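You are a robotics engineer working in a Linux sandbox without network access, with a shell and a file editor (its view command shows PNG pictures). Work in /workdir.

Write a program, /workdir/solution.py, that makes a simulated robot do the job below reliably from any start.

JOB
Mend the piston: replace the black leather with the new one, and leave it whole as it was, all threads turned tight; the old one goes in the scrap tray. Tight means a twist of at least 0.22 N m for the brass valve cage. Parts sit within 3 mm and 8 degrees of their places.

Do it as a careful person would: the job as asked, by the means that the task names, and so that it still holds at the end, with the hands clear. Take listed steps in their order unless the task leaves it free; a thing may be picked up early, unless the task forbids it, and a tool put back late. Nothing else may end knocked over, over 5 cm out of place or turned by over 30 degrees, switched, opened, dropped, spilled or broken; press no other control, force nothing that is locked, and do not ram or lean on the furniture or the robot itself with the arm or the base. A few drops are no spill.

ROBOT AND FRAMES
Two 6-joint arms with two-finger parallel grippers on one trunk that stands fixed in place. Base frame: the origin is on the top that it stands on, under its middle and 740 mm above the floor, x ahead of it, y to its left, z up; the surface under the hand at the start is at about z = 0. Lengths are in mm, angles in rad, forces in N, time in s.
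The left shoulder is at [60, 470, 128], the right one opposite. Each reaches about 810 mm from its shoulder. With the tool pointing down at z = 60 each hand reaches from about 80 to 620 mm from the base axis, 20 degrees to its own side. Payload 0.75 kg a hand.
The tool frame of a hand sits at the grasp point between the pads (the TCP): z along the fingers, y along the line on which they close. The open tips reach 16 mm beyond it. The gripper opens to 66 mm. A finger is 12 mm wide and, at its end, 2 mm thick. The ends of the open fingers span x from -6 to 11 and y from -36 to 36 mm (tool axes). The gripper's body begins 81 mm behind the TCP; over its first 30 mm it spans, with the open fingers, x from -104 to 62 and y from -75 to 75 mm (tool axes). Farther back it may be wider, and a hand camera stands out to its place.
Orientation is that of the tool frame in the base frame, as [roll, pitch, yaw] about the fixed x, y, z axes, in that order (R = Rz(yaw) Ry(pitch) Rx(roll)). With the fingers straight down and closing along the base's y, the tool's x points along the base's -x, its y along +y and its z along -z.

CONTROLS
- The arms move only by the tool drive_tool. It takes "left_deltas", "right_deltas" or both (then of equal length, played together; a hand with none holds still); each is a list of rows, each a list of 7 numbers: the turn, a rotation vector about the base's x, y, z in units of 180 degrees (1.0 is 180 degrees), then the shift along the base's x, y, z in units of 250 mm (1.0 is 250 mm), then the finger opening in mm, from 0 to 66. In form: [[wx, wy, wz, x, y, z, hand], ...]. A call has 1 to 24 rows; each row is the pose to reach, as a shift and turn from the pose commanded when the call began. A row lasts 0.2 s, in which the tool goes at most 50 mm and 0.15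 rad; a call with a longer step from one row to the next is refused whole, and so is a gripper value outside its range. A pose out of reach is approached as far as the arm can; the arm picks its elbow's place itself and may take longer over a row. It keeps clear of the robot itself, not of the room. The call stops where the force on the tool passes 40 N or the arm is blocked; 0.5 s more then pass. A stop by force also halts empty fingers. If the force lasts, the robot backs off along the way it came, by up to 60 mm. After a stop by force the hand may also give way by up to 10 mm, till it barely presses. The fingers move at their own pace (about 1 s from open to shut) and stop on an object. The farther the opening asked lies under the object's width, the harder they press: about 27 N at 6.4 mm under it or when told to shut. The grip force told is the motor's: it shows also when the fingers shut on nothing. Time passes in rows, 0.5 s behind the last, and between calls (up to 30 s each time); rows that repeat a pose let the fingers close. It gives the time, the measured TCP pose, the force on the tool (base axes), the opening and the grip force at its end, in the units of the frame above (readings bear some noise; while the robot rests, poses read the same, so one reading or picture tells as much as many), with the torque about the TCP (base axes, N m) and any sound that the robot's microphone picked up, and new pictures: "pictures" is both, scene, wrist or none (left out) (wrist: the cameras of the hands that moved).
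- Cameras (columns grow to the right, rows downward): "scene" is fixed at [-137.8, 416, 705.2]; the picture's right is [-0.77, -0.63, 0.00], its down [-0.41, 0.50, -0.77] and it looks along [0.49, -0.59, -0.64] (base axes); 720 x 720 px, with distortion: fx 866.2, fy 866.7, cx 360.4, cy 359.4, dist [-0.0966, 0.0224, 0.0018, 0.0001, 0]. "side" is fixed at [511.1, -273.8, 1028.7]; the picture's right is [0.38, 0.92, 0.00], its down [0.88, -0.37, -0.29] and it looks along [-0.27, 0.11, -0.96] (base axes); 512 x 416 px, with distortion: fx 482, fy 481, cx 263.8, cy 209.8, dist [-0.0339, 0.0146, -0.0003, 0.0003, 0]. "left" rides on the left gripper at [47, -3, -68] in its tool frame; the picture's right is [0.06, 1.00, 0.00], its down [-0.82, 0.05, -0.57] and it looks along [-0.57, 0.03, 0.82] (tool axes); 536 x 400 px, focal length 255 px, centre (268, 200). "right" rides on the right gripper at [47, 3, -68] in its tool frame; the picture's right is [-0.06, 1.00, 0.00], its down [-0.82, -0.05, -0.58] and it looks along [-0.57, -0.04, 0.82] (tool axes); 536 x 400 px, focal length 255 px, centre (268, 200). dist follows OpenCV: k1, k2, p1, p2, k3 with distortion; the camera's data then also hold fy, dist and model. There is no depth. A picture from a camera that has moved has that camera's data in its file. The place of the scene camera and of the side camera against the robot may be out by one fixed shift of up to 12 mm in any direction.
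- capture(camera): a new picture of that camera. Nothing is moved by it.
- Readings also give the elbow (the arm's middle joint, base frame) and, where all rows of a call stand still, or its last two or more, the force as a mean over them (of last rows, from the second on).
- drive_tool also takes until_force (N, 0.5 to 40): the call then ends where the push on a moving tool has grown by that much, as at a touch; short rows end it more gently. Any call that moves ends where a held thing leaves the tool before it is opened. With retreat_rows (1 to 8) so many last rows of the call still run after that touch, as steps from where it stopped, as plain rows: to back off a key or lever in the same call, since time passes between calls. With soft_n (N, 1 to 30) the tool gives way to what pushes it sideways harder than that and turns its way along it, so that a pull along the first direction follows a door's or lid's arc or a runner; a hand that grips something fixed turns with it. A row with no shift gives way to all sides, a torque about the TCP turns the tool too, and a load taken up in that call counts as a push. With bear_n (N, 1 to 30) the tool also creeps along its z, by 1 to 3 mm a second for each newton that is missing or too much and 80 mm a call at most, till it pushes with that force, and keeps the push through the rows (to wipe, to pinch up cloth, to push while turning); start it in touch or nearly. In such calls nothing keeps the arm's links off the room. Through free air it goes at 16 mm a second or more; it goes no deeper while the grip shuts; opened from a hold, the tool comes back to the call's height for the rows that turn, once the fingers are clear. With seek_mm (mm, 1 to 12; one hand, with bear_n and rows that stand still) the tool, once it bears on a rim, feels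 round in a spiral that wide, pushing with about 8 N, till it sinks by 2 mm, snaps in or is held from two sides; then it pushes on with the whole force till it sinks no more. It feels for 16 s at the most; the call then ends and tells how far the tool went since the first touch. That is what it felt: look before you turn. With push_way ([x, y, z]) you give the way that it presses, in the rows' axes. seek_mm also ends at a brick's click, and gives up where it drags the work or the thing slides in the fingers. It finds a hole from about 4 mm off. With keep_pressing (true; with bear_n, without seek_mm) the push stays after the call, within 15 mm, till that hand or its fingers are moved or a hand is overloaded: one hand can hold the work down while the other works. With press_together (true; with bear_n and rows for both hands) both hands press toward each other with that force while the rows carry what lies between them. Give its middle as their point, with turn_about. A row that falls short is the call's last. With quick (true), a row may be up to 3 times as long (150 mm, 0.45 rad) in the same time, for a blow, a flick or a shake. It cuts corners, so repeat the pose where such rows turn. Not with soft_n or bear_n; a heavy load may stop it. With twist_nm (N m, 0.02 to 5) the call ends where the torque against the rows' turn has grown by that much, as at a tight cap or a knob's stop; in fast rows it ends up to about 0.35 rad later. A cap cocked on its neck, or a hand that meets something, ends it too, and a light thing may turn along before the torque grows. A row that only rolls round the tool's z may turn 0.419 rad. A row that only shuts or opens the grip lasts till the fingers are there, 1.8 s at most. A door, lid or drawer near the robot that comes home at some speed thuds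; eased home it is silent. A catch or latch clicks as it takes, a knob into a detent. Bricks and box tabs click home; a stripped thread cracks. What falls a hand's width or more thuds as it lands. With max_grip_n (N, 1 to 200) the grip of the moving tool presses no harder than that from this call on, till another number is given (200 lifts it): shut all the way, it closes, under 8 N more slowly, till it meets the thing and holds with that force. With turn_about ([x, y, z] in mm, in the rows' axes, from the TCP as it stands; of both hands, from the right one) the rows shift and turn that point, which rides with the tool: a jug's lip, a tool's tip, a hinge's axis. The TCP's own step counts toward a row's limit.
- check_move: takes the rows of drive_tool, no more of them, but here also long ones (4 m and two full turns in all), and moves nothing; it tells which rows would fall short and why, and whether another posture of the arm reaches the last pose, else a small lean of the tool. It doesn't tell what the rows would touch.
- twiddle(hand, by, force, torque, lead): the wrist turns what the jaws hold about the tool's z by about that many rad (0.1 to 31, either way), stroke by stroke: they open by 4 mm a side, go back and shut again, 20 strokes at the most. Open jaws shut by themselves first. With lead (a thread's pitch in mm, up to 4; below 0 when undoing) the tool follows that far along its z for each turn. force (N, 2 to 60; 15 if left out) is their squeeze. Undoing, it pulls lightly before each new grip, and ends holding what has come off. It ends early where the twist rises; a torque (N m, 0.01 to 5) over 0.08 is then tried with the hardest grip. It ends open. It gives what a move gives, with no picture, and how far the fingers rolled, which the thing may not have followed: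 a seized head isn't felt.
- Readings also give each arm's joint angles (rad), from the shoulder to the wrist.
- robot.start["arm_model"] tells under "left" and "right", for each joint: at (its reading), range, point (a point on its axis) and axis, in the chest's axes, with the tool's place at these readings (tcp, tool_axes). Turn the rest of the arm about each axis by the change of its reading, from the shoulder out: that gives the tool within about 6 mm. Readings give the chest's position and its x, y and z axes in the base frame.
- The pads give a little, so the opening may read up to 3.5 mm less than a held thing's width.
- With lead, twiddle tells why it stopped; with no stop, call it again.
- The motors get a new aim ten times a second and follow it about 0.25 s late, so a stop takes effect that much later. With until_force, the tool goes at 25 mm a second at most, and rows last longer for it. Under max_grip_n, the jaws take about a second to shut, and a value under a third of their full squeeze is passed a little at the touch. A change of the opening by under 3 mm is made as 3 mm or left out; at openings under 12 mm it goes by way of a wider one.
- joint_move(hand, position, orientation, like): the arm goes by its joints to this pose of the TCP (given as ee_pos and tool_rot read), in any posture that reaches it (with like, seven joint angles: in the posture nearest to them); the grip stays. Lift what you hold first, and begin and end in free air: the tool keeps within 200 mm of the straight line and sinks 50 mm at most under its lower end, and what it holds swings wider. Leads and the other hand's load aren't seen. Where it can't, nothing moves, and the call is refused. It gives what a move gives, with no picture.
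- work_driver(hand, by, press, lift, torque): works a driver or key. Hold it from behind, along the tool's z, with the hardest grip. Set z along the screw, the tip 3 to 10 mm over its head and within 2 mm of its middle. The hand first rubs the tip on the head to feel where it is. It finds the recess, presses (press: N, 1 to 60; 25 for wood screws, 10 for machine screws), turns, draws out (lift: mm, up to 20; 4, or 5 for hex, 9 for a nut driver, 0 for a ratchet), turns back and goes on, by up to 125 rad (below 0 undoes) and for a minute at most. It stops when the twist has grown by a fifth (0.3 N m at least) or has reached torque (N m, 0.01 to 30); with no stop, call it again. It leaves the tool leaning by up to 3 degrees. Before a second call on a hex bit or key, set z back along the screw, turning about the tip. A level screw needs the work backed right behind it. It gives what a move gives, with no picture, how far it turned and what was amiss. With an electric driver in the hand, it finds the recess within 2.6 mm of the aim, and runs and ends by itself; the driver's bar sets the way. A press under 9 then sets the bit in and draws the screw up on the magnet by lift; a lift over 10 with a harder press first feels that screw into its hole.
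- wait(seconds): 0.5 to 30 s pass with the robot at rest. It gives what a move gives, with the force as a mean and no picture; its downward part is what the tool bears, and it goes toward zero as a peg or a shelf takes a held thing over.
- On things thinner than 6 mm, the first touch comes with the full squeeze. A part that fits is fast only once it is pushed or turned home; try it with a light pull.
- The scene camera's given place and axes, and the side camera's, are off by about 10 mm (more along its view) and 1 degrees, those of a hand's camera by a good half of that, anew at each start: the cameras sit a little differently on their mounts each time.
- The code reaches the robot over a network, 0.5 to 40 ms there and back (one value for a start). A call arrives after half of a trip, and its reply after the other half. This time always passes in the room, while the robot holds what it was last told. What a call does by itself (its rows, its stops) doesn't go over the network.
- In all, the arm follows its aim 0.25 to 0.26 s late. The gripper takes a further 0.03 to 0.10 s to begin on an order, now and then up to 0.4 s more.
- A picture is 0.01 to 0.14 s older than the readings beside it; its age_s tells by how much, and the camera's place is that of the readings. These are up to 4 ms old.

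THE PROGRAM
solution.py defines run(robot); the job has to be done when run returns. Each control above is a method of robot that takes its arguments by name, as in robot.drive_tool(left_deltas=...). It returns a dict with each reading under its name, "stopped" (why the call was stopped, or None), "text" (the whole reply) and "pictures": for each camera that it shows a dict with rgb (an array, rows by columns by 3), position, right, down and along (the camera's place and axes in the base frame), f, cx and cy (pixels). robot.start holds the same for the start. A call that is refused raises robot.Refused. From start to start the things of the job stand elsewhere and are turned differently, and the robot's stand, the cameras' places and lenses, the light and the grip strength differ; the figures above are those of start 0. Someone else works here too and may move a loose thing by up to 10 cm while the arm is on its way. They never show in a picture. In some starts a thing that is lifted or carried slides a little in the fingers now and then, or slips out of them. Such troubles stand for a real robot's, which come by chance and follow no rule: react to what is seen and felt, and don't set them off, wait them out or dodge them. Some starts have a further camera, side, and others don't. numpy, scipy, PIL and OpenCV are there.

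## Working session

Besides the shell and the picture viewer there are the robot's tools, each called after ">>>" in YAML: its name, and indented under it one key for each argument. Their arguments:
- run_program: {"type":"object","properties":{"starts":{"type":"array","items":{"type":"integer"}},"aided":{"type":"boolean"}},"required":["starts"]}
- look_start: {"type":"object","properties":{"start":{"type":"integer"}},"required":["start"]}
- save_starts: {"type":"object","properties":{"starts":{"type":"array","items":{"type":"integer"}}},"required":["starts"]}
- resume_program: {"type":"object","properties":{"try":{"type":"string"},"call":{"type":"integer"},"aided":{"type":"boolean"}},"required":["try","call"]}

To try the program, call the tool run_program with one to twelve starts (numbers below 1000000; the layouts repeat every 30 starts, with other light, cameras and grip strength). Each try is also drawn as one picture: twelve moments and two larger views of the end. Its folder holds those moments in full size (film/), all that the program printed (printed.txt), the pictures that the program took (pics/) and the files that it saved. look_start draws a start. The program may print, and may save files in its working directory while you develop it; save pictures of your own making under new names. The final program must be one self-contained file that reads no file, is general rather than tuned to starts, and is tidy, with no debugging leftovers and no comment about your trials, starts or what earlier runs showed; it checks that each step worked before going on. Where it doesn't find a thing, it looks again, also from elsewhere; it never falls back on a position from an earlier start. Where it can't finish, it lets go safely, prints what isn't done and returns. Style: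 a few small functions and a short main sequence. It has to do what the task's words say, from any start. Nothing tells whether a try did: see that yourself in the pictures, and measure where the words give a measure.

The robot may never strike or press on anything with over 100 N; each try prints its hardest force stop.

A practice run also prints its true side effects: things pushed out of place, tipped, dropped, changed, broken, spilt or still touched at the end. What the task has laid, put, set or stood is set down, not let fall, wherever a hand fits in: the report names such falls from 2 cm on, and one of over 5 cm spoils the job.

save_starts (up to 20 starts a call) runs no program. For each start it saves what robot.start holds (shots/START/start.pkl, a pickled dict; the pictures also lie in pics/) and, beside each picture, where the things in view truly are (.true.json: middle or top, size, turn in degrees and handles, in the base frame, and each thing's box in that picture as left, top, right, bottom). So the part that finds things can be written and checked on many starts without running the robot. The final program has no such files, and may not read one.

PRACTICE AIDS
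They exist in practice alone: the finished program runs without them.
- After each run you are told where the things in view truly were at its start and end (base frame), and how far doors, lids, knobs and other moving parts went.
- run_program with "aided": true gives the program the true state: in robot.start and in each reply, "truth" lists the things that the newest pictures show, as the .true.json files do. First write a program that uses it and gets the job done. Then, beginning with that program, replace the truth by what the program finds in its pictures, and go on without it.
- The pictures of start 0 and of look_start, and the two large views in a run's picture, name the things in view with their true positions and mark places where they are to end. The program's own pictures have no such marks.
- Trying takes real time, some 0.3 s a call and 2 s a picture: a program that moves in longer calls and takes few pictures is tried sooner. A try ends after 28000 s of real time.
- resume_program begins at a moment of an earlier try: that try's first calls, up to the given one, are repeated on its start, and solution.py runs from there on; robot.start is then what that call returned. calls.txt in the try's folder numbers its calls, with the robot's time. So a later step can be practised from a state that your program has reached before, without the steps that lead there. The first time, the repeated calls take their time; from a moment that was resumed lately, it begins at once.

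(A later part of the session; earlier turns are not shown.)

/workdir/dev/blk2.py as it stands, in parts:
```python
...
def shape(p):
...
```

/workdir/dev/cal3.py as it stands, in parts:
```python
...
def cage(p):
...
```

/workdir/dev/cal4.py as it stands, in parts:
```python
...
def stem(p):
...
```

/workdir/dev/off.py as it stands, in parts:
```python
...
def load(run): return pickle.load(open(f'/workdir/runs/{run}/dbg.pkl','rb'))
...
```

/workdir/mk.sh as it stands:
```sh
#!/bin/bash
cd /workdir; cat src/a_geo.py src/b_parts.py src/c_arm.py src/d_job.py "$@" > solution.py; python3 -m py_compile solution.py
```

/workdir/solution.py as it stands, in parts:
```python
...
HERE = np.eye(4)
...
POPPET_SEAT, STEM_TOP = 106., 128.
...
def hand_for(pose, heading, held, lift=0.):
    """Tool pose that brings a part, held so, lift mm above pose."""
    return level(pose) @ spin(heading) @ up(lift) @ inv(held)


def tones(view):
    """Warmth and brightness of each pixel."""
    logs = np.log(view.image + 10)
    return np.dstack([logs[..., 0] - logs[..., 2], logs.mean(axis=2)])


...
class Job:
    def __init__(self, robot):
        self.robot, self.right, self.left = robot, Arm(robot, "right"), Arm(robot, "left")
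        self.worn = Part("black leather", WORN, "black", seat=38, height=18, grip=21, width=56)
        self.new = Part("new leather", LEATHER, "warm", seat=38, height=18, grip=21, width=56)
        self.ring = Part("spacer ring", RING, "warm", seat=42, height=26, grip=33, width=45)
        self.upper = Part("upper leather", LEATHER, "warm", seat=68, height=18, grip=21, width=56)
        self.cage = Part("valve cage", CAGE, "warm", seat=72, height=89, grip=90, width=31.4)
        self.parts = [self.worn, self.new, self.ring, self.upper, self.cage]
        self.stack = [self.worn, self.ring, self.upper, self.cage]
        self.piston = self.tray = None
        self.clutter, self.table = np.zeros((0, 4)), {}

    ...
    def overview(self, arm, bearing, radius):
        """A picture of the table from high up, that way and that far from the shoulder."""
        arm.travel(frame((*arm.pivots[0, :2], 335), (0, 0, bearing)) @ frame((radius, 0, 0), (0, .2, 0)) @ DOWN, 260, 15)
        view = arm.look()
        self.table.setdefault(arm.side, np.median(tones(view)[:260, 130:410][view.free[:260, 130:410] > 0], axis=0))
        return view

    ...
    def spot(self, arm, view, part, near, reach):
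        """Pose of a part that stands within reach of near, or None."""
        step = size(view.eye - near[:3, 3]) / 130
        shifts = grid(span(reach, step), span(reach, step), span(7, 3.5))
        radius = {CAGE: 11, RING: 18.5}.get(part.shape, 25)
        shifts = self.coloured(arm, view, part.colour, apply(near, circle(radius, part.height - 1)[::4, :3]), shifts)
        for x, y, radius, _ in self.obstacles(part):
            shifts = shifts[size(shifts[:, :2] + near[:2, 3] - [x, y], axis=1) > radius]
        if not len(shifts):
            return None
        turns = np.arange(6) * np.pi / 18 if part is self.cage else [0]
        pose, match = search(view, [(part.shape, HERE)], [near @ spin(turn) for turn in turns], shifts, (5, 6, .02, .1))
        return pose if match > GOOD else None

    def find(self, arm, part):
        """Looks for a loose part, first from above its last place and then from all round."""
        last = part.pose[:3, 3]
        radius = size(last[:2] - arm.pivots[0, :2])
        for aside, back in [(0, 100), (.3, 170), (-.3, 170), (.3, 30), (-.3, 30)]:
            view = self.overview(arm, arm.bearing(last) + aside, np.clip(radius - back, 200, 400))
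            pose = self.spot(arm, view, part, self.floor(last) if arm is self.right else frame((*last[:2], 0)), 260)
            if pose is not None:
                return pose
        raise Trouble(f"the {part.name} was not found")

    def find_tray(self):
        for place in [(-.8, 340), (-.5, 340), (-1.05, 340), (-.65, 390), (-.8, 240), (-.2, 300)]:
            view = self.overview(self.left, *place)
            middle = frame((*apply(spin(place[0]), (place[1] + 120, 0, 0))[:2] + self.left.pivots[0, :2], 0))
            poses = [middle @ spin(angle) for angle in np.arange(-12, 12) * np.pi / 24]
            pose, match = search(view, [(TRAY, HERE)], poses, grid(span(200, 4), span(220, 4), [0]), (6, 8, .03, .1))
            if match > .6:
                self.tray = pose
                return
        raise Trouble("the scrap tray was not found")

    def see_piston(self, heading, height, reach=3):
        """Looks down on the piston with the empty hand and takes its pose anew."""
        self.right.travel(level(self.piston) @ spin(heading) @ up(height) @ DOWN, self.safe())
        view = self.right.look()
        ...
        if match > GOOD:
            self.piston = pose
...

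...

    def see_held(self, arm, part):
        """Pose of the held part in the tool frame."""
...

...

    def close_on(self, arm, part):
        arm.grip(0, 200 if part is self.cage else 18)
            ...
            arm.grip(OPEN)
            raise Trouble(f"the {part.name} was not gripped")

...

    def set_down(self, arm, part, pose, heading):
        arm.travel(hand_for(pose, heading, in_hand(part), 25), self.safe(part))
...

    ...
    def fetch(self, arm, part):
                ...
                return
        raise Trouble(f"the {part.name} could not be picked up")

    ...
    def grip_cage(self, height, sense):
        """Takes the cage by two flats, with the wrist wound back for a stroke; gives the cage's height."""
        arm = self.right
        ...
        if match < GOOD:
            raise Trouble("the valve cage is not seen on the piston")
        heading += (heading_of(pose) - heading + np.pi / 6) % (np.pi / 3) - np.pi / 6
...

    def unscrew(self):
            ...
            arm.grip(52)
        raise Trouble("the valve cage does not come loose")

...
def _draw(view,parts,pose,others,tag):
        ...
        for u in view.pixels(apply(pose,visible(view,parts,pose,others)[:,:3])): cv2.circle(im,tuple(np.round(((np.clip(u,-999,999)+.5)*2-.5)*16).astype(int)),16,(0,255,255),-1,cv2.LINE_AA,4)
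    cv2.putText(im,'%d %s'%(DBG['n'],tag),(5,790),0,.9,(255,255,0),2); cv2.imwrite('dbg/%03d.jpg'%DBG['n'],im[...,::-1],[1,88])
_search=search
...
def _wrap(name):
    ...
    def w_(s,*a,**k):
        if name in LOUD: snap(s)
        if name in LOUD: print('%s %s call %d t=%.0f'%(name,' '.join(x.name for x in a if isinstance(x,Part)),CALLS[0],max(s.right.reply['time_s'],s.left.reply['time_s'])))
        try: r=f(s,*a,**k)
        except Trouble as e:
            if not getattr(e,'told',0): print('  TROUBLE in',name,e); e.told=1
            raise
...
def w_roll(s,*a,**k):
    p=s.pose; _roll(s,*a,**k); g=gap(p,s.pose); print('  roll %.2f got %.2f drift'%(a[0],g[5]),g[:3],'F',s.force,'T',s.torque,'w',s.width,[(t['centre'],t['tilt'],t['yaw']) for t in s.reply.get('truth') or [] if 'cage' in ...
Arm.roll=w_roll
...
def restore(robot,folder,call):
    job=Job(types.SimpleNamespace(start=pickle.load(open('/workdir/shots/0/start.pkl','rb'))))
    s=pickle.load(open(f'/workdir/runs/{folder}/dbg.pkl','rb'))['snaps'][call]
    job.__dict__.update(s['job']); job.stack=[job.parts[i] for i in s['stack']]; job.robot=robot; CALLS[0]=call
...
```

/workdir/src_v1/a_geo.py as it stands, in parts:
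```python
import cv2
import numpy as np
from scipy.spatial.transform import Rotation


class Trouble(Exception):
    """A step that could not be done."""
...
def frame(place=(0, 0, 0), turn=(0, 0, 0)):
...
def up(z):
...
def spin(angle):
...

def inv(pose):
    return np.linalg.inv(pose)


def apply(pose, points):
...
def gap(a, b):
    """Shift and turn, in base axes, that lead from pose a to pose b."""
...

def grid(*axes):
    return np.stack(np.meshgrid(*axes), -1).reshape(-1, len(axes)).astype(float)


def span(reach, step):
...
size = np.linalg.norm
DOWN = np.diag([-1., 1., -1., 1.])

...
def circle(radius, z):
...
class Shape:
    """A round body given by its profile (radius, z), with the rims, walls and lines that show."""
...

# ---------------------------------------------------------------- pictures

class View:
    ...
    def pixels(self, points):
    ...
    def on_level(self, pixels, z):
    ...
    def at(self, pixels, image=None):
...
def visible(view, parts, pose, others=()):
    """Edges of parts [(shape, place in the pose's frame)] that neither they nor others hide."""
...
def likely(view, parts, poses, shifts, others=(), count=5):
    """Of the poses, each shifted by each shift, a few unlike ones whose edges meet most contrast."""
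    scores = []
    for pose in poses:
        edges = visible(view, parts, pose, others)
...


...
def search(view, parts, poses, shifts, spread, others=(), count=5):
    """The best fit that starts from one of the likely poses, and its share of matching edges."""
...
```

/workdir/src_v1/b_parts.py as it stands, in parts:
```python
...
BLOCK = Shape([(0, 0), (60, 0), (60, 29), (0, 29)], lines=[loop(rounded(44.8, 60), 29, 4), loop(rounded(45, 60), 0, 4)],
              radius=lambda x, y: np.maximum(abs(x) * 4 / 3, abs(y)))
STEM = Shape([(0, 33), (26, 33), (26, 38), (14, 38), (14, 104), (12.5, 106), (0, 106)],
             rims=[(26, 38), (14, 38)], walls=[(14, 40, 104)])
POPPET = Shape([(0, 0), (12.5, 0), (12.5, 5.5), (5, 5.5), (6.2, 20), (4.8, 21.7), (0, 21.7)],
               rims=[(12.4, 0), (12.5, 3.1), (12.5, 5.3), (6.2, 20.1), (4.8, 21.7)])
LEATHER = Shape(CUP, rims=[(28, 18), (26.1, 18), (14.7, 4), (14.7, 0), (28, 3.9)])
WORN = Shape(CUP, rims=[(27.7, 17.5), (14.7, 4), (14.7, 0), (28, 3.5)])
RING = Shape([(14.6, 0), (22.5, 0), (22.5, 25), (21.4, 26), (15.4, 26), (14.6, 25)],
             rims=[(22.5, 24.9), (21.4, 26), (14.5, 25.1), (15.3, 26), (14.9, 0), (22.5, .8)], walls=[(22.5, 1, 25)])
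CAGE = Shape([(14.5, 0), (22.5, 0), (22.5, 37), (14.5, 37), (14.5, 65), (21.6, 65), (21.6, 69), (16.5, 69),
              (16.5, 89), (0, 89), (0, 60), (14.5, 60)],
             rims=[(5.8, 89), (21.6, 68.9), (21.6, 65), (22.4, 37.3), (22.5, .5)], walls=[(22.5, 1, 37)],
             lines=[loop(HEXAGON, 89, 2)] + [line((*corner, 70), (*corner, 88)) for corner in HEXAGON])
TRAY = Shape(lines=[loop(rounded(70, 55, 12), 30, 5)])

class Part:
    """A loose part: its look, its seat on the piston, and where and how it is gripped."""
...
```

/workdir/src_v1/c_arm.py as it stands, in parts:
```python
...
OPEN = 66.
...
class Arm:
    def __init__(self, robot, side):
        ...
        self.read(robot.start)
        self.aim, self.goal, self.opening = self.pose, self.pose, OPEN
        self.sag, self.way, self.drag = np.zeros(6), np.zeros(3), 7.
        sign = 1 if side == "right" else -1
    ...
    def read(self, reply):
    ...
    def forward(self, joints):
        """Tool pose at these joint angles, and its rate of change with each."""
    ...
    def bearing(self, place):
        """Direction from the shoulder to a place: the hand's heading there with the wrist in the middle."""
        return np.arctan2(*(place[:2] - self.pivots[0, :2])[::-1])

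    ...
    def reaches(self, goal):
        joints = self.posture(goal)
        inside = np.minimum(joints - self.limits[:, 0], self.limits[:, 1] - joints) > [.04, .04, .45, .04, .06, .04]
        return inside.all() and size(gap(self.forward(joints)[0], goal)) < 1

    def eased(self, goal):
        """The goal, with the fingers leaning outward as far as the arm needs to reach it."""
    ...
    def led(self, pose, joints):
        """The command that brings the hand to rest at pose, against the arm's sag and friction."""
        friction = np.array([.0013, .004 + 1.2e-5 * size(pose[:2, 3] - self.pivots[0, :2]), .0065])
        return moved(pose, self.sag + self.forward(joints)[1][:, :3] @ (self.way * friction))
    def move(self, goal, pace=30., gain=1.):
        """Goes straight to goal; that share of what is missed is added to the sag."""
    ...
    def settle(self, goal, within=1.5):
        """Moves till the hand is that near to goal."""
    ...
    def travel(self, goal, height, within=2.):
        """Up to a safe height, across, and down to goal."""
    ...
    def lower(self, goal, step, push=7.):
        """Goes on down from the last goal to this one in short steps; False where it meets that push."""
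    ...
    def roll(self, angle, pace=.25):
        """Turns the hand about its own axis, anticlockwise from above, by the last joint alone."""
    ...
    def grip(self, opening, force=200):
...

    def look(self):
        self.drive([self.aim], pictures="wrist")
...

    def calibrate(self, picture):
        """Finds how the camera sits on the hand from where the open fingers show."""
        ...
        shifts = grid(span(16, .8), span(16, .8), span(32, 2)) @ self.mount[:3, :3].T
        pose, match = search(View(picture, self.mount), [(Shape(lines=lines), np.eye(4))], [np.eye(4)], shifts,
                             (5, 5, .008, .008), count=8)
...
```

View /workdir/pics/all30.jpg

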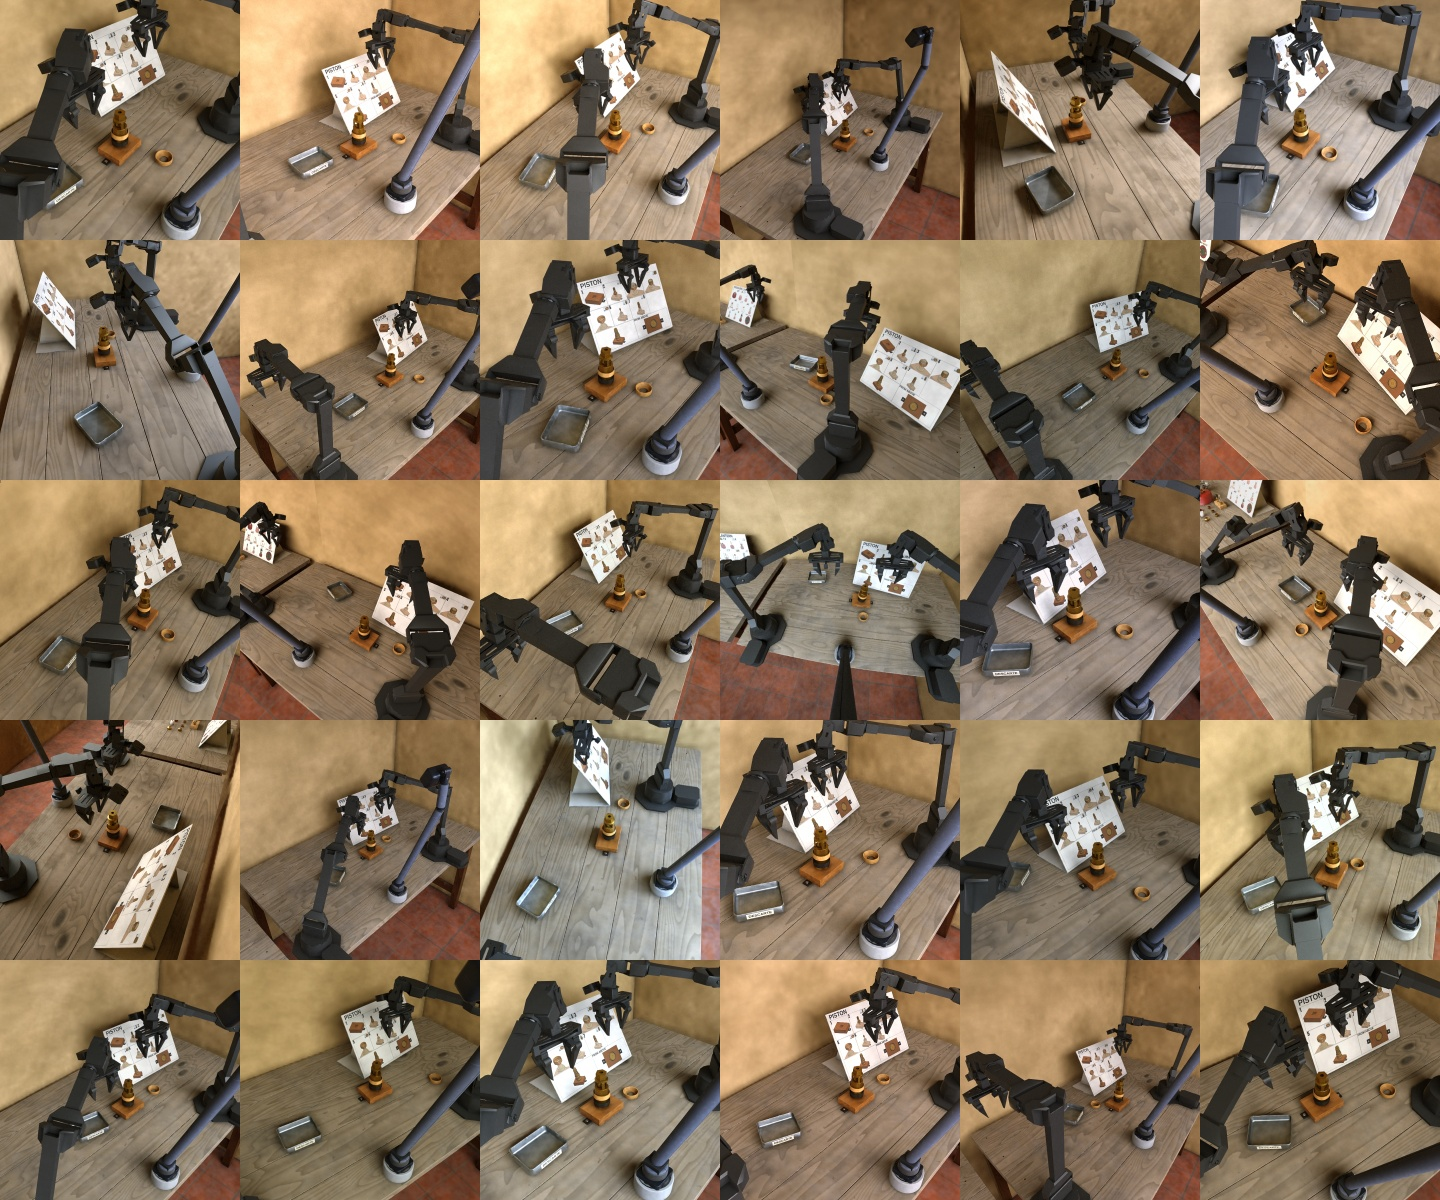

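```bash
cd /workdir && python3 - <<'EOF'
import re
p='src/a_geo.py'; s=open(p).read()
s=s.replace('''import cv2
import numpy as np
from scipy.spatial.transform import Rotation
''','''"""Mends the piston: takes it apart, swaps the black leather for the new one, builds it up and tightens it.

Things are found by laying their outlines on the edges in the hand cameras' pictures, so each place
is known in the readings of the arm that handles it. The right arm does the mending and the left
one takes the old leather to the tray. After a failed step the part is looked for and the step is tried again.
"""
import cv2
import numpy as np
from scipy.spatial import cKDTree
from scipy.spatial.transform import Rotation
''')
s=s.replace('''def inv(pose):''','''def tip(angle):
    return frame(turn=(0, angle, 0))


def inv(pose):''')
s=s.replace('''def grid(*axes):''','''def tilt_of(pose):
    return np.arccos(np.clip(pose[2, 2], -1, 1))


def heading_of(pose):
    return np.arctan2(-pose[0, 1], pose[1, 1])


def level(pose):
    """The same place and axis, without any turn about that axis."""
    axis = np.cross([0, 0, 1], pose[:3, 2])
    return frame(pose[:3, 3], axis * tilt_of(pose) / (size(axis) + 1e-12))


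def grid(*axes):''')
s=s.replace('''DOWN = np.diag([-1., 1., -1., 1.])''','''HERE, DOWN = np.eye(4), np.diag([-1., 1., -1., 1.])''')
open(p,'w').write(s)

p='src/b_parts.py'; s=open(p).read()
s=s[:s.index('class Part:')]+'''POPPET_SEAT, STEM_TOP, CAGE_TOP = 106., 128., 170.


class Part:
    """A loose part: its look, its seat on the piston, how it is gripped, and its pose on the table."""

    def __init__(self, name, shape, colour, seat, grip, waist, widths, squeeze, has_top=True):
        self.name, self.shape, self.colour, self.seat, self.has_top = name, shape, colour, seat, has_top
        self.grip, self.waist, self.widths, self.squeeze = grip, waist, widths, squeeze
        self.pose = None

    def fits(self, opening):
        return self.widths[0] < opening < self.widths[1]

    def resting(self, tilt):
        """Its pose when it touches level ground with its top tipped that far ahead."""
        pose = tip(tilt) @ up(-self.waist)
        return up(-apply(pose, self.shape.fixed[:, :3])[:, 2].min()) @ pose

    def in_hand(self, slant=0.):
        """Its pose in the tool frame, gripped from above or, at a slant to its axis, by the waist."""
        if not slant:
            return inv(frame((0 if self.shape is CAGE else 2, 0, self.grip)) @ DOWN)
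        return inv(up(self.waist) @ tip(-slant) @ DOWN @ frame((-3, 0, min(self.waist - 20, -2))))


def box(*sides, step=15):
    """Points that fill a box with these (least, greatest) x, y and z."""
    return grid(*(np.linspace(low, high, 1 + int(np.ceil((high - low) / step))) for low, high in sides))


def post(x, y, radius, height):
    return np.vstack([circle(radius, z)[::2, :3] + [x, y, 0] for z in np.linspace(0, height, 2 + height // 12)])


HAND = np.vstack([box((-6, 10), (-38, 38), (0, 16)), box((-25, 15), (-58, 58), (-25, -25)),
                  box((-35, 25), (-78, 78), (-50, -50)), box((25, 85), (-35, 35), (-45, -45)),
                  box((-104, 62), (-75, 75), (-81, -81), step=22), box((-104, 85), (-75, 75), (-140, -140), step=40)])
BLOCK_BULK = np.vstack([box((-45, 45), (-60, 60), (5, 29), step=8), box((-12, 12), (-85, 85), (0, 5), step=8)])
TRAY_BULK = box((-85, 85), (-70, 70), (0, 35))
'''
open(p,'w').write(s)

p='src/c_arm.py'; s=open(p).read()
s=s.replace('''        self.aim, self.goal, self.opening = self.pose, self.pose, OPEN
''','''        self.aim, self.goal, self.opening, self.held = self.pose, self.pose, OPEN, None
        self.shoulder = self.pivots[0, :2]
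''')
s=s.replace("self.pivots[0, :2])[::-1])","self.shoulder)[::-1])").replace("pose[:2, 3] - self.pivots[0, :2])","pose[:2, 3] - self.shoulder)")
s=s.replace('''        inside = np.minimum(joints - self.limits[:, 0], self.limits[:, 1] - joints) > [.04, .04, .45, .04, .06, .04]
        return inside.all() and size(gap(self.forward(joints)[0], goal)) < 1''','''        inside = (joints > self.limits[:, 0] + [.05, .05, .45, .05, .05, .05]) & (joints < self.limits[:, 1] - .05)
        return inside.all() and size(gap(self.forward(joints)[0], goal)) < 1''')
s=s.replace('''    def look(self):''','''    def release(self, opening=OPEN):
        self.held = None
        self.grip(opening)

    def look(self):''')
s=s.replace("[(Shape(lines=lines), np.eye(4))], [np.eye(4)], shifts","[(Shape(lines=lines), HERE)], [HERE], shifts")
open(p,'w').write(s)
EOF
cat > src/d_job.py <<'EOF'


# ---------------------------------------------------------------- what is on the bench, and where

GOOD, SURE = .45, .65


def tones(view):
    """Warmth and brightness of each pixel."""
    logs = np.log(view.image + 10)
    return np.dstack([logs[..., 0] - logs[..., 2], logs.mean(axis=2)])


def best(results):
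    return max(results, key=lambda result: result[1], default=(None, 0.))


def hand_for(pose, heading, held, lift=0.):
    """Tool pose that brings a part, held so, lift mm above pose."""
    return level(pose) @ spin(heading) @ up(lift) @ inv(held)


def nearest_flat(pose, heading):
    """The heading nearest to this one in which the fingers meet two flats of the cage's head."""
    return heading + (heading_of(pose) - heading + np.pi / 6) % (np.pi / 3) - np.pi / 6


class Bench:
    def __init__(self, robot):
        self.right, self.left = Arm(robot, "right"), Arm(robot, "left")
        leather = dict(grip=21, waist=11, widths=(47, 60), squeeze=10)
        self.worn = Part("black leather", WORN, "black", seat=38, has_top=False, **leather)
        self.new = Part("new leather", LEATHER, "warm", seat=38, **leather)
        self.upper = Part("upper leather", LEATHER, "warm", seat=68, **leather)
        self.ring = Part("spacer ring", RING, "warm", seat=42, grip=33, waist=15, widths=(38, 48), squeeze=18, has_top=False)
        self.cage = Part("valve cage", CAGE, "warm", seat=72, grip=90, waist=28, widths=(27, 48), squeeze=200)
        self.parts = [self.worn, self.new, self.ring, self.upper, self.cage]
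        self.stack = [self.worn, self.ring, self.upper, self.cage]
        self.piston = self.tray = None
        self.leaflet, self.table = np.zeros((0, 3)), {}

    def model(self, *without):
        """The piston's shapes with their places on it."""
        parts = [(BLOCK, HERE), (STEM, HERE)] + [(part.shape, up(part.seat)) for part in self.stack if part not in without]
        return parts if self.cage in self.stack else parts + [(POPPET, up(POPPET_SEAT))]

    def bodies(self, *without):
        return [(shape, self.piston @ place) for shape, place in self.model(*without)]

    def floor(self, arm, place):
        """The table's pose at a place, as this arm reads it."""
        known, shoulder = self.piston if arm is self.right else self.tray, frame((*arm.shoulder, 0))
        plane = level(shoulder @ spin(arm.bearing(place) - arm.bearing(known[:3, 3])) @ inv(shoulder) @ known)
        offset = np.r_[place[:2] - plane[:2, 3], 0]
        return frame(offset - [0, 0, offset @ plane[:3, 2]]) @ plane

    def safe(self, part=None):
        """Height of the TCP at which the hand, with this part, clears the piston and the loose parts."""
        return (CAGE_TOP if self.cage in self.stack else STEM_TOP) + 24 + (part.grip if part else 16)

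    def obstacles(self, but=None):
        """A tree of points on all things but that part."""
        points = [post(0, 0, 55, 300), self.leaflet, apply(self.tray, TRAY_BULK), apply(self.piston, BLOCK_BULK),
                  apply(self.piston, post(0, 0, 28, int(CAGE_TOP if self.cage in self.stack else STEM_TOP)))]
        points += [post(*arm.shoulder, *bulk) for arm in (self.right, self.left) for bulk in ((105, 12), (70, 250))]
        points += [apply(part.pose, part.shape.fixed[:, :3]) for part in self.parts if part.pose is not None and part is not but]
        return cKDTree(np.vstack(points))

    def crowding(self, part, poses):
        """How far, up to 40 mm and more where it is all round, things reach toward the hand in each pose."""
        points = np.array([apply(pose, HAND) for pose in poses])
        return size(np.maximum(0, 40 - self.obstacles(part).query(points, distance_upper_bound=40)[0]), 8, axis=1)

    def roomiest(self, arm, part, options):
        """Of the options (cost, tool pose, ...), the cheapest within reach, with crowding as a further cost."""
        costs = self.crowding(part, [option[1] for option in options]) + [option[0] for option in options]
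        for index in np.argsort(costs):
            if arm.reaches(options[index][1]) and arm.reaches(options[index][1] @ up(-45)):
                return options[index][1:]
        raise Trouble(f"the {part.name} is out of reach")

    # ---- seeing

    def overview(self, arm, bearing, radius):
        """A picture of the table from high up, that way and that far from the shoulder."""
        arm.travel(frame((*arm.shoulder, 335), (0, 0, bearing)) @ frame((radius, 0, 0)) @ tip(.2) @ DOWN, 290, 15)
        view = arm.look()
        self.table.setdefault(arm, np.median(tones(view)[:260, 130:410][view.free[:260, 130:410] > 0], axis=0))
        return view

    def mask(self, arm, view, colour):
        warmth, light = np.moveaxis(tones(view) - self.table[arm], 2, 0)
        found = {"warm": warmth > .3, "black": (light < -.4) & (warmth < .15), "white": (light > .25) & (warmth < 0)}
        return found[colour] * view.free

    def share(self, arm, view, colour, points, shifts):
        """For each shift, the share of the points that it brings onto that colour."""
        return view.at(view.pixels(points + shifts[:, None]), self.mask(arm, view, colour)).mean(axis=1)

    def note_leaflet(self, view):
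        white = cv2.morphologyEx(self.mask(self.right, view, "white"), cv2.MORPH_OPEN, np.ones((7, 7)))
        cells = np.unique(np.round(view.on_level(np.argwhere(white[::6, ::6])[:, ::-1] * 6., 0) / 15) * 15, axis=0)
        self.leaflet = np.vstack([self.leaflet] + [cells[size(cells, axis=1) < 750] + [0, 0, z] for z in range(10, 280, 20)])

    def spot_piston(self, view):
        """Pose of the piston's block, which is warm in colour and, unlike the leaflet's drawings, not on white."""
        middle, shifts = frame((280, -150, 0)), grid(span(260, 3), span(330, 3), [0])
        shifts = shifts[self.share(self.right, view, "warm", apply(middle, circle(38, 29)[::4, :3]), shifts) > .6]
        if len(shifts):
            shifts = shifts[self.share(self.right, view, "white", apply(middle, circle(90, 0)[::8, :3]), shifts) < .3]
        poses = [middle @ spin(angle) for angle in np.arange(-12, 12) * np.pi / 24]
        return best(fit([view], self.model(self.cage), pose, (6, 8, .04, .1), [(CAGE, pose @ up(self.cage.seat))])
                    for pose in likely(view, [(BLOCK, HERE)], poses, shifts, count=8))

    def spot_tray(self, view, near, reach, turn):
        poses = [near @ spin(angle) for angle in span(turn, np.pi / 24)]
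        return search(view, [(TRAY, HERE)], poses, grid(span(reach, 4), span(reach, 4), [0]), (6, 8, .03, .1))

    def spot(self, arm, view, part, ground, reach):
        """Pose of a part within reach of a place on the ground, standing or toppled, and how well it matches."""
        step = size(view.eye - ground[:3, 3]) / 130
        shifts = grid(span(reach, step), span(reach, step), span(7, 3.5))
        shifts = shifts[self.share(arm, view, part.colour, apply(ground, box((-20, 20), (-20, 20), (14, 14))), shifts) > .2]
        others = [other.pose for other in self.parts if other.pose is not None and other is not part] + [self.piston]
        for pose in others if arm is self.right else ():
            shifts = shifts[size(shifts[:, :2] + ground[:2, 3] - pose[:2, 3], axis=1) > 42]
        core = circle(*{CAGE: (11, 80), RING: (18.5, 25)}.get(part.shape, (25, 17)))[::4, :3]
        stances = [(0, turn) for turn in np.arange(6 if part is self.cage else 1) * np.pi / 18]
        stances += [(np.pi, 0)] * part.has_top + [(np.pi / 2, turn) for turn in np.arange(24) * np.pi / 12]
        results = []
        for tilt, turn in stances if len(shifts) else ():
            if tilt == np.pi / 2 and best(results)[1] > SURE:
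                break
            pose = ground @ spin(turn) @ part.resting(tilt)
            some = shifts[self.share(arm, view, part.colour, apply(pose, core), shifts) > .6]
            spread = (5, 6, .15, .02) if tilt == np.pi / 2 else (5, 6, .02, .1)
            pose, match = search(view, [(part.shape, HERE)], [pose], some, spread, count=2 if tilt else 4)
            results.append((pose, match - .03 * tilt))
        return best(results)

    def find(self, arm, part, last):
        """Looks for a loose part, first from above its last place and then from all round."""
        radius, results = size(last[:2] - arm.shoulder), []
        for aside, back in [(0, 100), (.35, 170), (-.35, 170), (.35, 30), (-.35, 30), (.8, 100), (-.8, 100)]:
            view = self.overview(arm, arm.bearing(last) + aside, np.clip(radius - back, 200, 400))
            results.append(self.spot(arm, view, part, self.floor(arm, view.on_level(np.array([[268, 170.]]), 0)[0]), 300))
            if best(results)[1] > SURE - .04 * len(results):
                part.pose = best(results)[0]
                return
        raise Trouble(f"the {part.name} was not found")

    def find_tray(self):
        for bearing, radius in [(-.8, 340), (-.5, 340), (-1.05, 340), (-.65, 390), (-.8, 240), (-.2, 300)]:
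            near = frame((*self.left.shoulder, 0), (0, 0, bearing)) @ frame((radius + 120, 0, 0))
            pose, match = self.spot_tray(self.overview(self.left, bearing, radius), near, 210, np.pi / 2)
            if match > .6:
                self.tray = pose
                return
        raise Trouble("the scrap tray was not found")

    def see_piston(self, heading, height, reach=3):
        """Looks down on the piston with the empty hand and takes its pose anew."""
        self.right.travel(level(self.piston) @ spin(heading) @ up(height) @ DOWN, self.safe())
        view = self.right.look()
        shifts = grid(span(reach, 1 + reach // 20), span(reach, 1 + reach // 20), span(reach * .6 + 1.5, 1.5 + reach // 10))
        hidden = [(CAGE, self.piston @ up(self.cage.seat))] if self.cage in self.stack else []
        pose, match = search(view, self.model(self.cage), [self.piston], shifts, (2, 2, .01, .02), hidden, count=3)
        if match < GOOD:
            raise Trouble("the piston does not look as it should")
        self.piston = pose
        return view

    def see_on_stem(self, view, part, low, high):
        """Pose of a part that hangs on the stem between these heights, and how well it matches."""
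        near = level(self.piston) @ spin(heading_of(self.right.pose)) @ up((low + high) / 2)
        shifts = grid(span(4, 1), span(4, 1), span((high - low) / 2, 1)) @ near[:3, :3].T
        poses = [near @ spin(turn) for turn in span(.53 * (part is self.cage), .13)]
        return search(view, [(part.shape, HERE)], poses, shifts, (3, 3, .01, .1), self.bodies(part)[2:], count=4)

    def see_held(self, arm, part):
        """Takes the held part's pose in the tool frame anew; the fingers may press a leather oval."""
        view, meant = arm.look(), arm.pose @ arm.held
        poses = [meant @ up(part.grip - 10) @ tip(angle) @ up(10 - part.grip) for angle in (0, -.1, .1)]
        pose, match = best(search(view, [(part.shape, np.diag([1 + .6 * oval, 1 - oval, 1, 1]))], poses,
                                  grid(span(5, 1), span(5, 1), span(7, 1)), (3, 4, .06, 1e-4))
                           for oval in span(.05, .025)[2:3 if part.shape in (RING, CAGE) else None])
        if match < GOOD or not part.fits(arm.width):
            raise Trouble(f"the {part.name} is not seen in the hand")
        arm.held = inv(arm.pose) @ pose
        return view

    # ---- planning

    def grasp_for(self, arm, part):
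        """Tool pose that takes a loose part, and the part's pose in the hand."""
        tilt, bearing = tilt_of(part.pose), arm.bearing(part.pose[:3, 3])
        if abs(tilt - np.pi / 2) < 1:
            across = np.cross([0, 0, 1], part.pose[:3, 2])
            across /= size(across)
            pose = part.pose @ spin(np.arctan2(-across @ part.pose[:3, 0], across @ part.pose[:3, 1]))
            stances = [(cost, pose, tilt - lean) for cost, lean in ((0, .7), (25, 0))]
        else:
            turns = span(2.8, .175)
            if part is self.cage:
                turns = nearest_flat(part.pose, bearing) - bearing + span(2.2, np.pi / 3)
            flip = tip(np.pi * (tilt > 2))
            stances = [(4 * abs(turn) + 40 * (slant == .4), level(part.pose @ flip) @ spin(bearing + turn) @ flip, slant)
                       for turn in turns for slant in ((0, .4) if tilt < 2 else (np.pi - .7,))]
        return self.roomiest(arm, part, [(cost, pose @ inv(part.in_hand(slant)), part.in_hand(slant))
                                         for cost, pose, slant in stances])

    def free_spot(self, arm, part, held):
        """A clear place on the table for a part held so, and the hand's heading there."""
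        places = grid(np.arange(100, 440, 15), np.arange(-380, 300, 15))
        own, left = size(places - arm.shoulder, axis=1), size(places - self.left.shoulder, axis=1)
        places = places[(own > 250) & (own < (530 if part is self.worn else 475)) & ((left < 530) | (part is not self.worn))]
        clear = self.obstacles(part).query(np.c_[places, np.full(len(places), 20)])[0]
        costs = .03 * size(places - self.piston[:2, 3], axis=1) + np.maximum(0, 95 - clear)
        options = [(costs[index] + 4 * abs(turn), self.floor(arm, places[index]), arm.bearing(places[index]) + turn)
                   for index in np.argsort(costs)[:50] for turn in span(1.8, .35)]
        return self.roomiest(arm, part, [(cost, hand_for(ground, heading, held), ground, heading)
                                         for cost, ground, heading in options])[1:]


# ---------------------------------------------------------------- the steps of the job

class Job(Bench):
    def survey(self):
        """Finds the tray, the leaflet, the piston and the new leather."""
        for arm in (self.left, self.right):
            if not arm.calibrate(arm.robot.start["pictures"][arm.side]):
                self.overview(arm, arm.bearing(arm.pose[:3, 3]), 250)
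                arm.calibrate(arm.reply["pictures"][arm.side])
        self.find_tray()
        self.rest(self.left)
        views, results = [], []
        for place in [(.5, 250), (1., 260), (.75, 350), (1.25, 340), (.1, 250), (1.5, 250)]:
            views.append(self.overview(self.right, *place))
            self.note_leaflet(views[-1])
            results.append(self.spot_piston(views[-1]))
            if len(views) > 2 and best(results)[1] > GOOD + .1:
                break
        if best(results)[1] < GOOD:
            raise Trouble("the piston was not found")
        self.piston = best(results)[0]
        self.see_piston(self.heading(), 250, 24)
        self.see_piston(self.heading(), 195, 5)
        ground = self.floor(self.right, np.array([230., -200]))
        self.new.pose, match = best(self.spot(self.right, view, self.new, ground, 330) for view in views)
        if match < SURE - .1:
            self.find(self.right, self.new, self.piston[:3, 3])

    def heading(self, turn=-.6):
        """The right hand's heading at the piston."""
        return self.right.bearing(self.piston[:3, 3]) + turn

    def rest(self, arm):
        arm.travel(frame((260, 400 if arm is self.left else -330, 300)) @ DOWN, 290, within=15)

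    def close_on(self, arm, part, held):
        if not part.fits(arm.grip(0, part.squeeze)):
            raise Trouble(f"the {part.name} was not gripped")
        arm.held, part.pose = held, None

    # ---- on the table

    def pick_up(self, arm, part):
        """Takes a loose part, after a last look from just above it."""
        for _ in range(5):
            grasp, held = self.grasp_for(arm, part)
            arm.travel(grasp @ up(-45), self.safe())
            view, last = arm.look(), part.pose
            pose, match = self.spot(arm, view, part, self.floor(arm, last[:3, 3]), 45)
            if match < GOOD:
                self.find(arm, part, last[:3, 3])
                continue
            part.pose = pose
            if size(pose[:2, 3] - last[:2, 3]) < 10 and size(pose[:3, 2] - last[:3, 2]) < .2:
                grasp, held = self.grasp_for(arm, part)
                arm.settle(grasp @ up(-32), 2.5)
                arm.lower(grasp, 9)
                self.close_on(arm, part, held)
                return arm.move(up(30) @ arm.pose, 10)
        raise Trouble(f"the {part.name} could not be picked up")

    def fetch(self, arm, part):
        """Gets a loose part into the hand from above; a toppled one is first set upright."""
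        for _ in range(5):
            if arm.held is None:
                self.pick_up(arm, part)
            if tilt_of(DOWN @ arm.held) < (.6 if part is self.worn else .3):
                return
            self.park(arm, part)
        raise Trouble(f"the {part.name} could not be set upright")

    def set_down(self, arm, part, ground, heading, stance=HERE):
        """Lowers the held part till the ground bears it, lets go and draws the hand back."""
        above = arm.eased(hand_for(ground, heading, arm.held @ inv(stance), 14))
        arm.settle(above, 4)
        if arm.lower(frame(-30 * ground[:3, 2]) @ above, 2.5) or (inv(ground) @ arm.pose @ arm.held @ inv(stance))[2, 3] > 9:
            raise Trouble(f"the {part.name} found no ground to stand on")
        part.pose = arm.pose @ arm.held
        arm.release()
        arm.move(arm.pose @ up(-45), 15)

    def park(self, arm, part):
        """Sets the held part down on a free spot, as nearly upright as the hand can lean."""
        slant = tilt_of(DOWN @ arm.held)
        stance = part.resting(max(0 if slant < 1.2 else np.pi / 2, slant - .73))
        ground, heading = self.free_spot(arm, part, arm.held @ inv(stance))
        arm.travel(hand_for(ground, heading, arm.held @ inv(stance), 25), self.safe(part))
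        self.see_held(arm, part)
        self.set_down(arm, part, ground, heading, stance)
        pose, match = self.spot(arm, arm.look(), part, self.floor(arm, part.pose[:3, 3]), 45)
        if match < GOOD:
            raise Trouble(f"the {part.name} is not where it was set down")
        part.pose = pose

    # ---- on the stem

    def draw_off(self, part, height):
        """Lifts the held part straight up from that height till it is clear of the stem."""
        grasp = self.right.pose
        for lift in np.linspace(0, STEM_TOP + 8 - height, int(2 + (STEM_TOP - height) / 12))[1:]:
            self.right.move(grasp @ up(-lift), 6)

    def take_off(self, part):
        arm = self.right
        self.see_piston(self.heading(), 150)
        grasp = hand_for(self.piston, self.heading(), part.in_hand(), part.seat)
        arm.settle(grasp @ up(-36), 2.5)
        arm.lower(grasp, 13)
        self.close_on(arm, part, part.in_hand())
        self.stack.remove(part)
        self.draw_off(part, part.seat)

    def thread_on(self, part, heading):
        """Lowers the held part over the stem till it rests; where it catches, aims a little aside."""
        arm, seat = self.right, part.seat + 8 * (part is self.cage)
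        arm.travel(hand_for(self.piston, heading, arm.held, STEM_TOP + 10), self.safe(part))
        for aside in [(0, 0), (0, 0), (2, 0), (-2, 0), (0, 2), (0, -2)]:
            self.see_held(arm, part)
            axis = self.piston @ frame((*aside, 0))
            arm.settle(hand_for(axis, heading, arm.held, STEM_TOP + 6), 2.5)
            all(arm.lower(hand_for(axis, heading, arm.held, height), step)
                for height, step in [(115, 6), (99, 2.7), (seat + 4, 6), (seat - 6, 2.5)])
            height = (inv(self.piston) @ arm.pose @ arm.held)[2, 3]
            if height < seat + 10:
                self.stack.append(part)
                arm.release()
                return arm.move(arm.pose @ up(-12), 8)
            self.draw_off(part, height)
        raise Trouble(f"the {part.name} does not go onto the stem")

    def grip_cage(self, height, wound):
        """Takes the cage by two flats, with the wrist wound back for a stroke; gives the cage's height."""
        arm, heading = self.right, self.heading(wound)
        arm.settle(hand_for(self.piston, heading, self.cage.in_hand(), height + 8), 3)
        pose, match = self.see_on_stem(arm.look(), self.cage, height - 9, height + 5)
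        if match < GOOD:
            raise Trouble("the valve cage is not seen on the piston")
        height = (inv(self.piston) @ pose)[2, 3]
        arm.settle(hand_for(self.piston, nearest_flat(pose, heading), self.cage.in_hand(), height))
        self.close_on(arm, self.cage, self.cage.in_hand())
        return height

    def unscrew(self):
        """Turns the cage by half turns till it rises no more, and lifts it off."""
        self.see_piston(self.heading(-np.pi / 2), 195)
        heights = [self.grip_cage(self.cage.seat + 5, -np.pi / 2)]
        self.cage.seat = min(heights[0], self.cage.seat + 1.5)
        while len(heights) < 3 or heights[-1] - heights[-3] > .8 or heights[-1] < self.cage.seat + 6:
            if len(heights) > 15:
                raise Trouble("the valve cage does not come loose")
            self.right.roll(np.pi)
            self.right.release(52)
            heights.append(self.grip_cage(heights[-1] + 1, -np.pi / 2))
        self.stack.remove(self.cage)
        self.draw_off(self.cage, heights[-1])

    def tighten(self, free):
        """Turns on in small steps for half a turn; True once the twist has grown well over the free running one."""
        arm, turned = self.right, 0.
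        while turned < np.pi:
            twist = arm.torque[2] - free if turned else 0
            if twist > TIGHT:
                arm.roll(.03)
                return True
            step = .02 if twist > .15 or turned < .1 else .06
            arm.roll(-step)
            turned += step
        return False

    def screw_on(self):
        """Runs the cage down by half turns, and the last of the way by feel."""
        self.see_piston(self.heading(np.pi / 2), 195)
        arm, height, twists = self.right, self.cage.seat + 8, []
        for _ in range(16):
            height = self.grip_cage(height - 1, np.pi / 2)
            if height > self.cage.seat + 1.7:
                arm.roll(-np.pi)
                twists.append(arm.torque[2])
            elif self.tighten(np.clip(np.median(twists or [.1]), 0, .15)):
                return arm.release()
            arm.release(52)
        raise Trouble("the valve cage does not get tight")

    # ---- whole steps, which go on from wherever the part is

    def remove(self, part):
        if part in self.stack and self.right.held is None:
            self.unscrew() if part is self.cage else self.take_off(part)
        if self.right.held is not None:
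            self.park(self.right, part)

    def mount(self, part):
        if part not in self.stack:
            self.see_piston(self.heading(), 150) if self.right.held is None and False else None
            self.fetch(self.right, part)
            self.thread_on(part, self.heading())
        if part is self.cage:
            self.screw_on()
        view = self.see_piston(self.heading(), 195 if part is self.cage else 150)
        pose, match = self.see_on_stem(view, part, part.seat - 4, part.seat + 4)
        if match < GOOD or abs((inv(self.piston) @ pose)[2, 3] - part.seat) > 2:
            raise Trouble(f"the {part.name} is not on its seat")

    def scrap(self, part):
        arm = self.left
        if arm.held is None:
            self.rest(self.right)
            self.find_tray()
            self.find(arm, part, part.pose[:3, 3])
        self.fetch(arm, part)
        for _ in range(4):
            heading = heading_of(self.tray) + np.pi / 2
            heading -= np.pi * np.round((heading - arm.bearing(self.tray[:3, 3])) / np.pi)
            arm.travel(hand_for(self.tray, heading, arm.held, 70), self.safe(part))
            pose, match = self.spot_tray(self.see_held(arm, part), self.tray, 28, .15)
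            if match > GOOD:
                break
            self.find_tray()
        self.set_down(arm, part, pose @ up(4), heading)
        if self.spot(arm, arm.look(), part, pose @ up(4), 25)[1] < GOOD:
            raise Trouble(f"the {part.name} is not seen in the tray")
        self.rest(arm)

    def recover(self, arm, part):
        """Backs away after a failed step and finds out where the part is."""
        last = arm.pose[:3, 3] if part.pose is None else part.pose[:3, 3]
        if arm.held is None or part in self.stack or not part.fits(arm.grip(0, part.squeeze)):
            arm.release()
        arm.move(arm.eased(up(max(0, self.safe(part) - arm.pose[2, 3])) @ arm.pose), 8)
        if arm.held is not None:
            return
        if arm is self.right and size(last[:2] - self.piston[:2, 3]) < 80:
            self.stack = [other for other in self.stack if other is not part] + [part]
            try:
                view = self.see_piston(self.heading(), 195)
                if self.see_on_stem(view, part, part.seat - 3, part.seat + 10)[1] > GOOD + .1:
                    part.pose = None
                    return
            except Trouble:
                pass
            self.stack.remove(part)
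        self.find(arm, part, last)

    def insist(self, step, arm, part):
        for _ in range(5):
            try:
                return step(part)
            except Trouble as trouble:
                print(f"{trouble}; trying again")
                self.recover(arm, part)
        raise Trouble(f"five tries with the {part.name} failed")


TIGHT = .42
EOF
cat > dev/dbg.py <<'EOF'

# ---- debug
import pickle, time, sys, os
np.set_printoptions(precision=2, suppress=True, linewidth=220)
DBG=dict(n=0,moves=[],views=[],snaps={})
os.makedirs('dbg',exist_ok=True)
def _who(d=2,n=3):
    out=[];f=sys._getframe(d)
    while f and len(out)<n:
        if not f.f_code.co_name.startswith(('<','w_','best','insist')): out.append(f.f_code.co_name)
        f=f.f_back
    return '<'.join(out)
def _ps(T): return 'None' if T is None else '%s tilt%s%s yaw %.0f'%(T[:3,3].round(1),np.degrees(T[:2,2]*np.sign(T[2,2])).round(1),' UP%.2f'%T[2,2] if abs(T[2,2])<.9 else ' inv' if T[2,2]<0 else '',np.degrees(np.arctan2(-T[0,1],T[1,1])))
def _draw(view,parts,pose,others,tag):
    DBG['n']+=1
    im=cv2.resize(np.clip(view.image,0,255).astype(np.uint8),None,fx=2,fy=2,interpolation=cv2.INTER_CUBIC)
    if pose is not None:
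        for u in view.pixels(apply(pose,visible(view,parts,pose,others)[:,:3])): cv2.circle(im,tuple(np.round(((np.clip(u,-999,999)+.5)*2-.5)*16).astype(int)),16,(0,255,255),-1,cv2.LINE_AA,4)
    cv2.putText(im,'%d %s'%(DBG['n'],tag),(5,790),0,.9,(255,255,0),2); cv2.imwrite('dbg/%03d.jpg'%DBG['n'],im[...,::-1],[1,85])
FITS=[]
_fit=fit
def w_fit(views,parts,guess,spread,others=(),**k):
    pose,m=_fit(views,parts,guess,spread,others,**k); FITS.append((pose,m,views[0],parts,others)); return pose,m
fit=w_fit
def _seeing(cls,name):
    f=getattr(cls,name)
    def w_(s,*a,**k):
        del FITS[:]; t=time.process_time(); r=None
        try: r=f(s,*a,**k); return r
        finally:
            if FITS:
                mine=[x for x in FITS if isinstance(r,tuple) and x[0] is r[0]] or FITS
                pose,m,view,parts,others=max(mine,key=lambda x:x[1]); _draw(view,parts,pose,others,'%s<%s %.2f'%(name,_who(),m))
                extra=''
                if name=='see_held': extra='held %s oval %.3f'%(_ps(a[0].held),1-parts[0][1][1,1])
                if name=='see_on_stem': extra='h=%.1f'%(inv(s.piston)@pose)[2,3]
                if name=='spot': extra='stances '+str([round(max([x[1] for x in FITS if lo<x[0][2,2]<hi] or [0]),2) for lo,hi in ((.7,2),(-2,-.7),(-.7,.7))])
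                print('  [%d/v%d]'%(DBG['n'],getattr(view,'no',-1)),name+'<'+_who(2,2),'m=%.2f'%m,_ps(pose),extra,'%.1fs'%(time.process_time()-t))
            else: print('  ',name,'nothing')
    setattr(cls,name,w_)
for _n in 'spot_piston spot_tray spot see_piston see_on_stem see_held'.split(): _seeing(Bench,_n)
_seeing(Arm,'calibrate')
_move=Arm.move
def w_move(s,goal,*a,**k):
    p0=s.pose
    try: return _move(s,goal,*a,**k)
    finally: DBG['moves'].append(dict(who=_who(),t=s.reply['time_s'],side=s.side,start=p0,goal=goal,pose=s.pose,F=s.force,T=s.torque,sag=s.sag.copy(),way=s.way.copy(),w=s.width,stop=s.reply['stopped'],truth=s.reply.get('truth')))
Arm.move=w_move
_look=Arm.look
def w_look(s):
    v=_look(s); v.no=len(DBG['views']); DBG['views'].append(dict(who=_who(),n=DBG['n']+1,call=CALLS[0],rgb=s.reply['pictures'][s.side]['rgb'],f=v.focus,camera=v.camera,free=v.free>0,pose=s.pose,width=s.width,side=s.side,truth=s.reply.get('truth'))); return v
Arm.look=w_look
CALLS=[0]
_drive=Arm.drive
def w_drive(s,*a,**k):
    CALLS[0]+=1
    try: return _drive(s,*a,**k)
    finally:
        t=s.reply['text']
        if 'sound' in t or 'thud' in t or 'crack' in t: print('  SOUND',[l for l in t.split('\n') if 'sound' in l or 'thud' in l or 'crack' in l],_who(2,4))
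        if s.reply['stopped']: print('  STOPPED call',CALLS[0],s.reply['stopped'],_who(2,4),_ps(s.pose),s.force,s.width)
Arm.drive=w_drive
def _wrap(name):
    f=getattr(Job,name)
    def w_(s,*a,**k):
        if name in LOUD: snap(s); print('%s %s call %d t=%.0f'%(name,' '.join(x.name for x in a if isinstance(x,Part)),CALLS[0],max(s.right.reply['time_s'],s.left.reply['time_s'])))
        try: r=f(s,*a,**k)
        except Trouble as e:
            if not getattr(e,'told',0): print('  TROUBLE in',name,e); e.told=1
            raise
        if name=='close_on' and a[1].shape is not CAGE: print('  -> width',a[0].width)
        if name=='roomiest': print('  -> roomiest',_ps(r[0]),'crowding %.0f'%s.crowding(a[1],[r[0]])[0])
        if name=='set_down': print('  -> set down',_ps(a[1].pose),'over ground %.1f'%(inv(a[2])@a[1].pose)[2,3])
        return r
    setattr(Job,name,w_)
LOUD='survey remove mount scrap recover screw_on'.split(); TELL='close_on roomiest set_down draw_off'.split()
for _n in LOUD+TELL:
    if hasattr(Job,_n): _wrap(_n)
def dump():
    for v in DBG['views']: v['rgb']=cv2.imencode('.png',v['rgb'])[1]; v['free']=np.packbits(v['free'])
    pickle.dump(DBG,open('dbg.pkl','wb'))
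_roll=Arm.roll
TW=[]
def w_roll(s,*a,**k):
    p=s.pose; _roll(s,*a,**k); g=gap(p,s.pose)
    if abs(a[0])>1: print('  roll %.2f got %.2f drift'%(a[0],g[5]),g[:3],'T',s.torque[2],'w',s.width)
    else:
        TW.append(s.torque[2])
        if a[0]>0: print('  twists',len(TW),TW[-12:]); del TW[:]
Arm.roll=w_roll
_lower=Arm.lower
def w_lower(s,*a,**k):
    r=_lower(s,*a,**k)
    if not r: print('  contact',_who(2,2),'z=%.1f'%s.pose[2,3],'goal z=%.1f'%a[0][2,3])
    return r
Arm.lower=w_lower
import copy,types
def snap(job):
    plain=lambda o:{k:copy.deepcopy(v) for k,v in o.__dict__.items() if isinstance(v,(np.ndarray,float,int,type(None),str,bool))}
    DBG['snaps'][CALLS[0]]=dict(job=plain(job),right=plain(job.right),left=plain(job.left),parts=[plain(p) for p in job.parts],stack=[job.parts.index(p) for p in job.stack],table={a.side:v for a,v in job.table.items()})
def restore(robot,folder,call):
    job=Job(types.SimpleNamespace(start=pickle.load(open('/workdir/shots/0/start.pkl','rb'))))
    s=pickle.load(open(f'/workdir/runs/{folder}/dbg.pkl','rb'))['snaps'][call]
    job.__dict__.update(s['job']); job.stack=[job.parts[i] for i in s['stack']]; job.robot=robot; CALLS[0]=call
    job.table={getattr(job,k):v for k,v in s['table'].items()}
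    for p,d in zip(job.parts,s['parts']): p.__dict__.update({k:v for k,v in d.items() if k in ('pose','seat')})
    for a in (job.right,job.left):
        a.__dict__.update(s[a.side]); a.robot=robot
        if robot: a.read(robot.start)
    return job
EOF
cat > dev/x1.py <<'EOF'
def run(robot):
    job=Job(robot)
    try:
        job.survey(); snap(job); print('RESULT',_ps(job.piston),'|',_ps(job.new.pose),'|',_ps(job.tray),len(job.leaflet))
        g,h=job.grasp_for(job.right,job.new); print('slant',tilt_of(DOWN@h))
        for p in (job.cage,job.upper,job.ring,job.worn):
            job.stack.remove(p); ground,heading=job.free_spot(job.right,p,p.in_hand()); p.pose=ground@spin(heading)
        snap(job)
    except Trouble as e: print('trouble',e)
    finally: dump()
EOF
python3 - <<'EOF'
p='/workdir/src/a_geo.py'; s=open(p).read()
s=s.replace('''    scores = []
    for pose in poses:''','''    if not len(shifts):
        return []
    scores = []
    for pose in poses:''')
open(p,'w').write(s)
p='/workdir/src/d_job.py'; s=open(p).read()
s=s.replace('''            self.see_piston(self.heading(), 150) if self.right.held is None and False else None
''','')
open(p,'w').write(s)
EOF
./mk.sh dev/dbg.py dev/x1.py && wc -l solution.py
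```

```text
1111 solution.py
```

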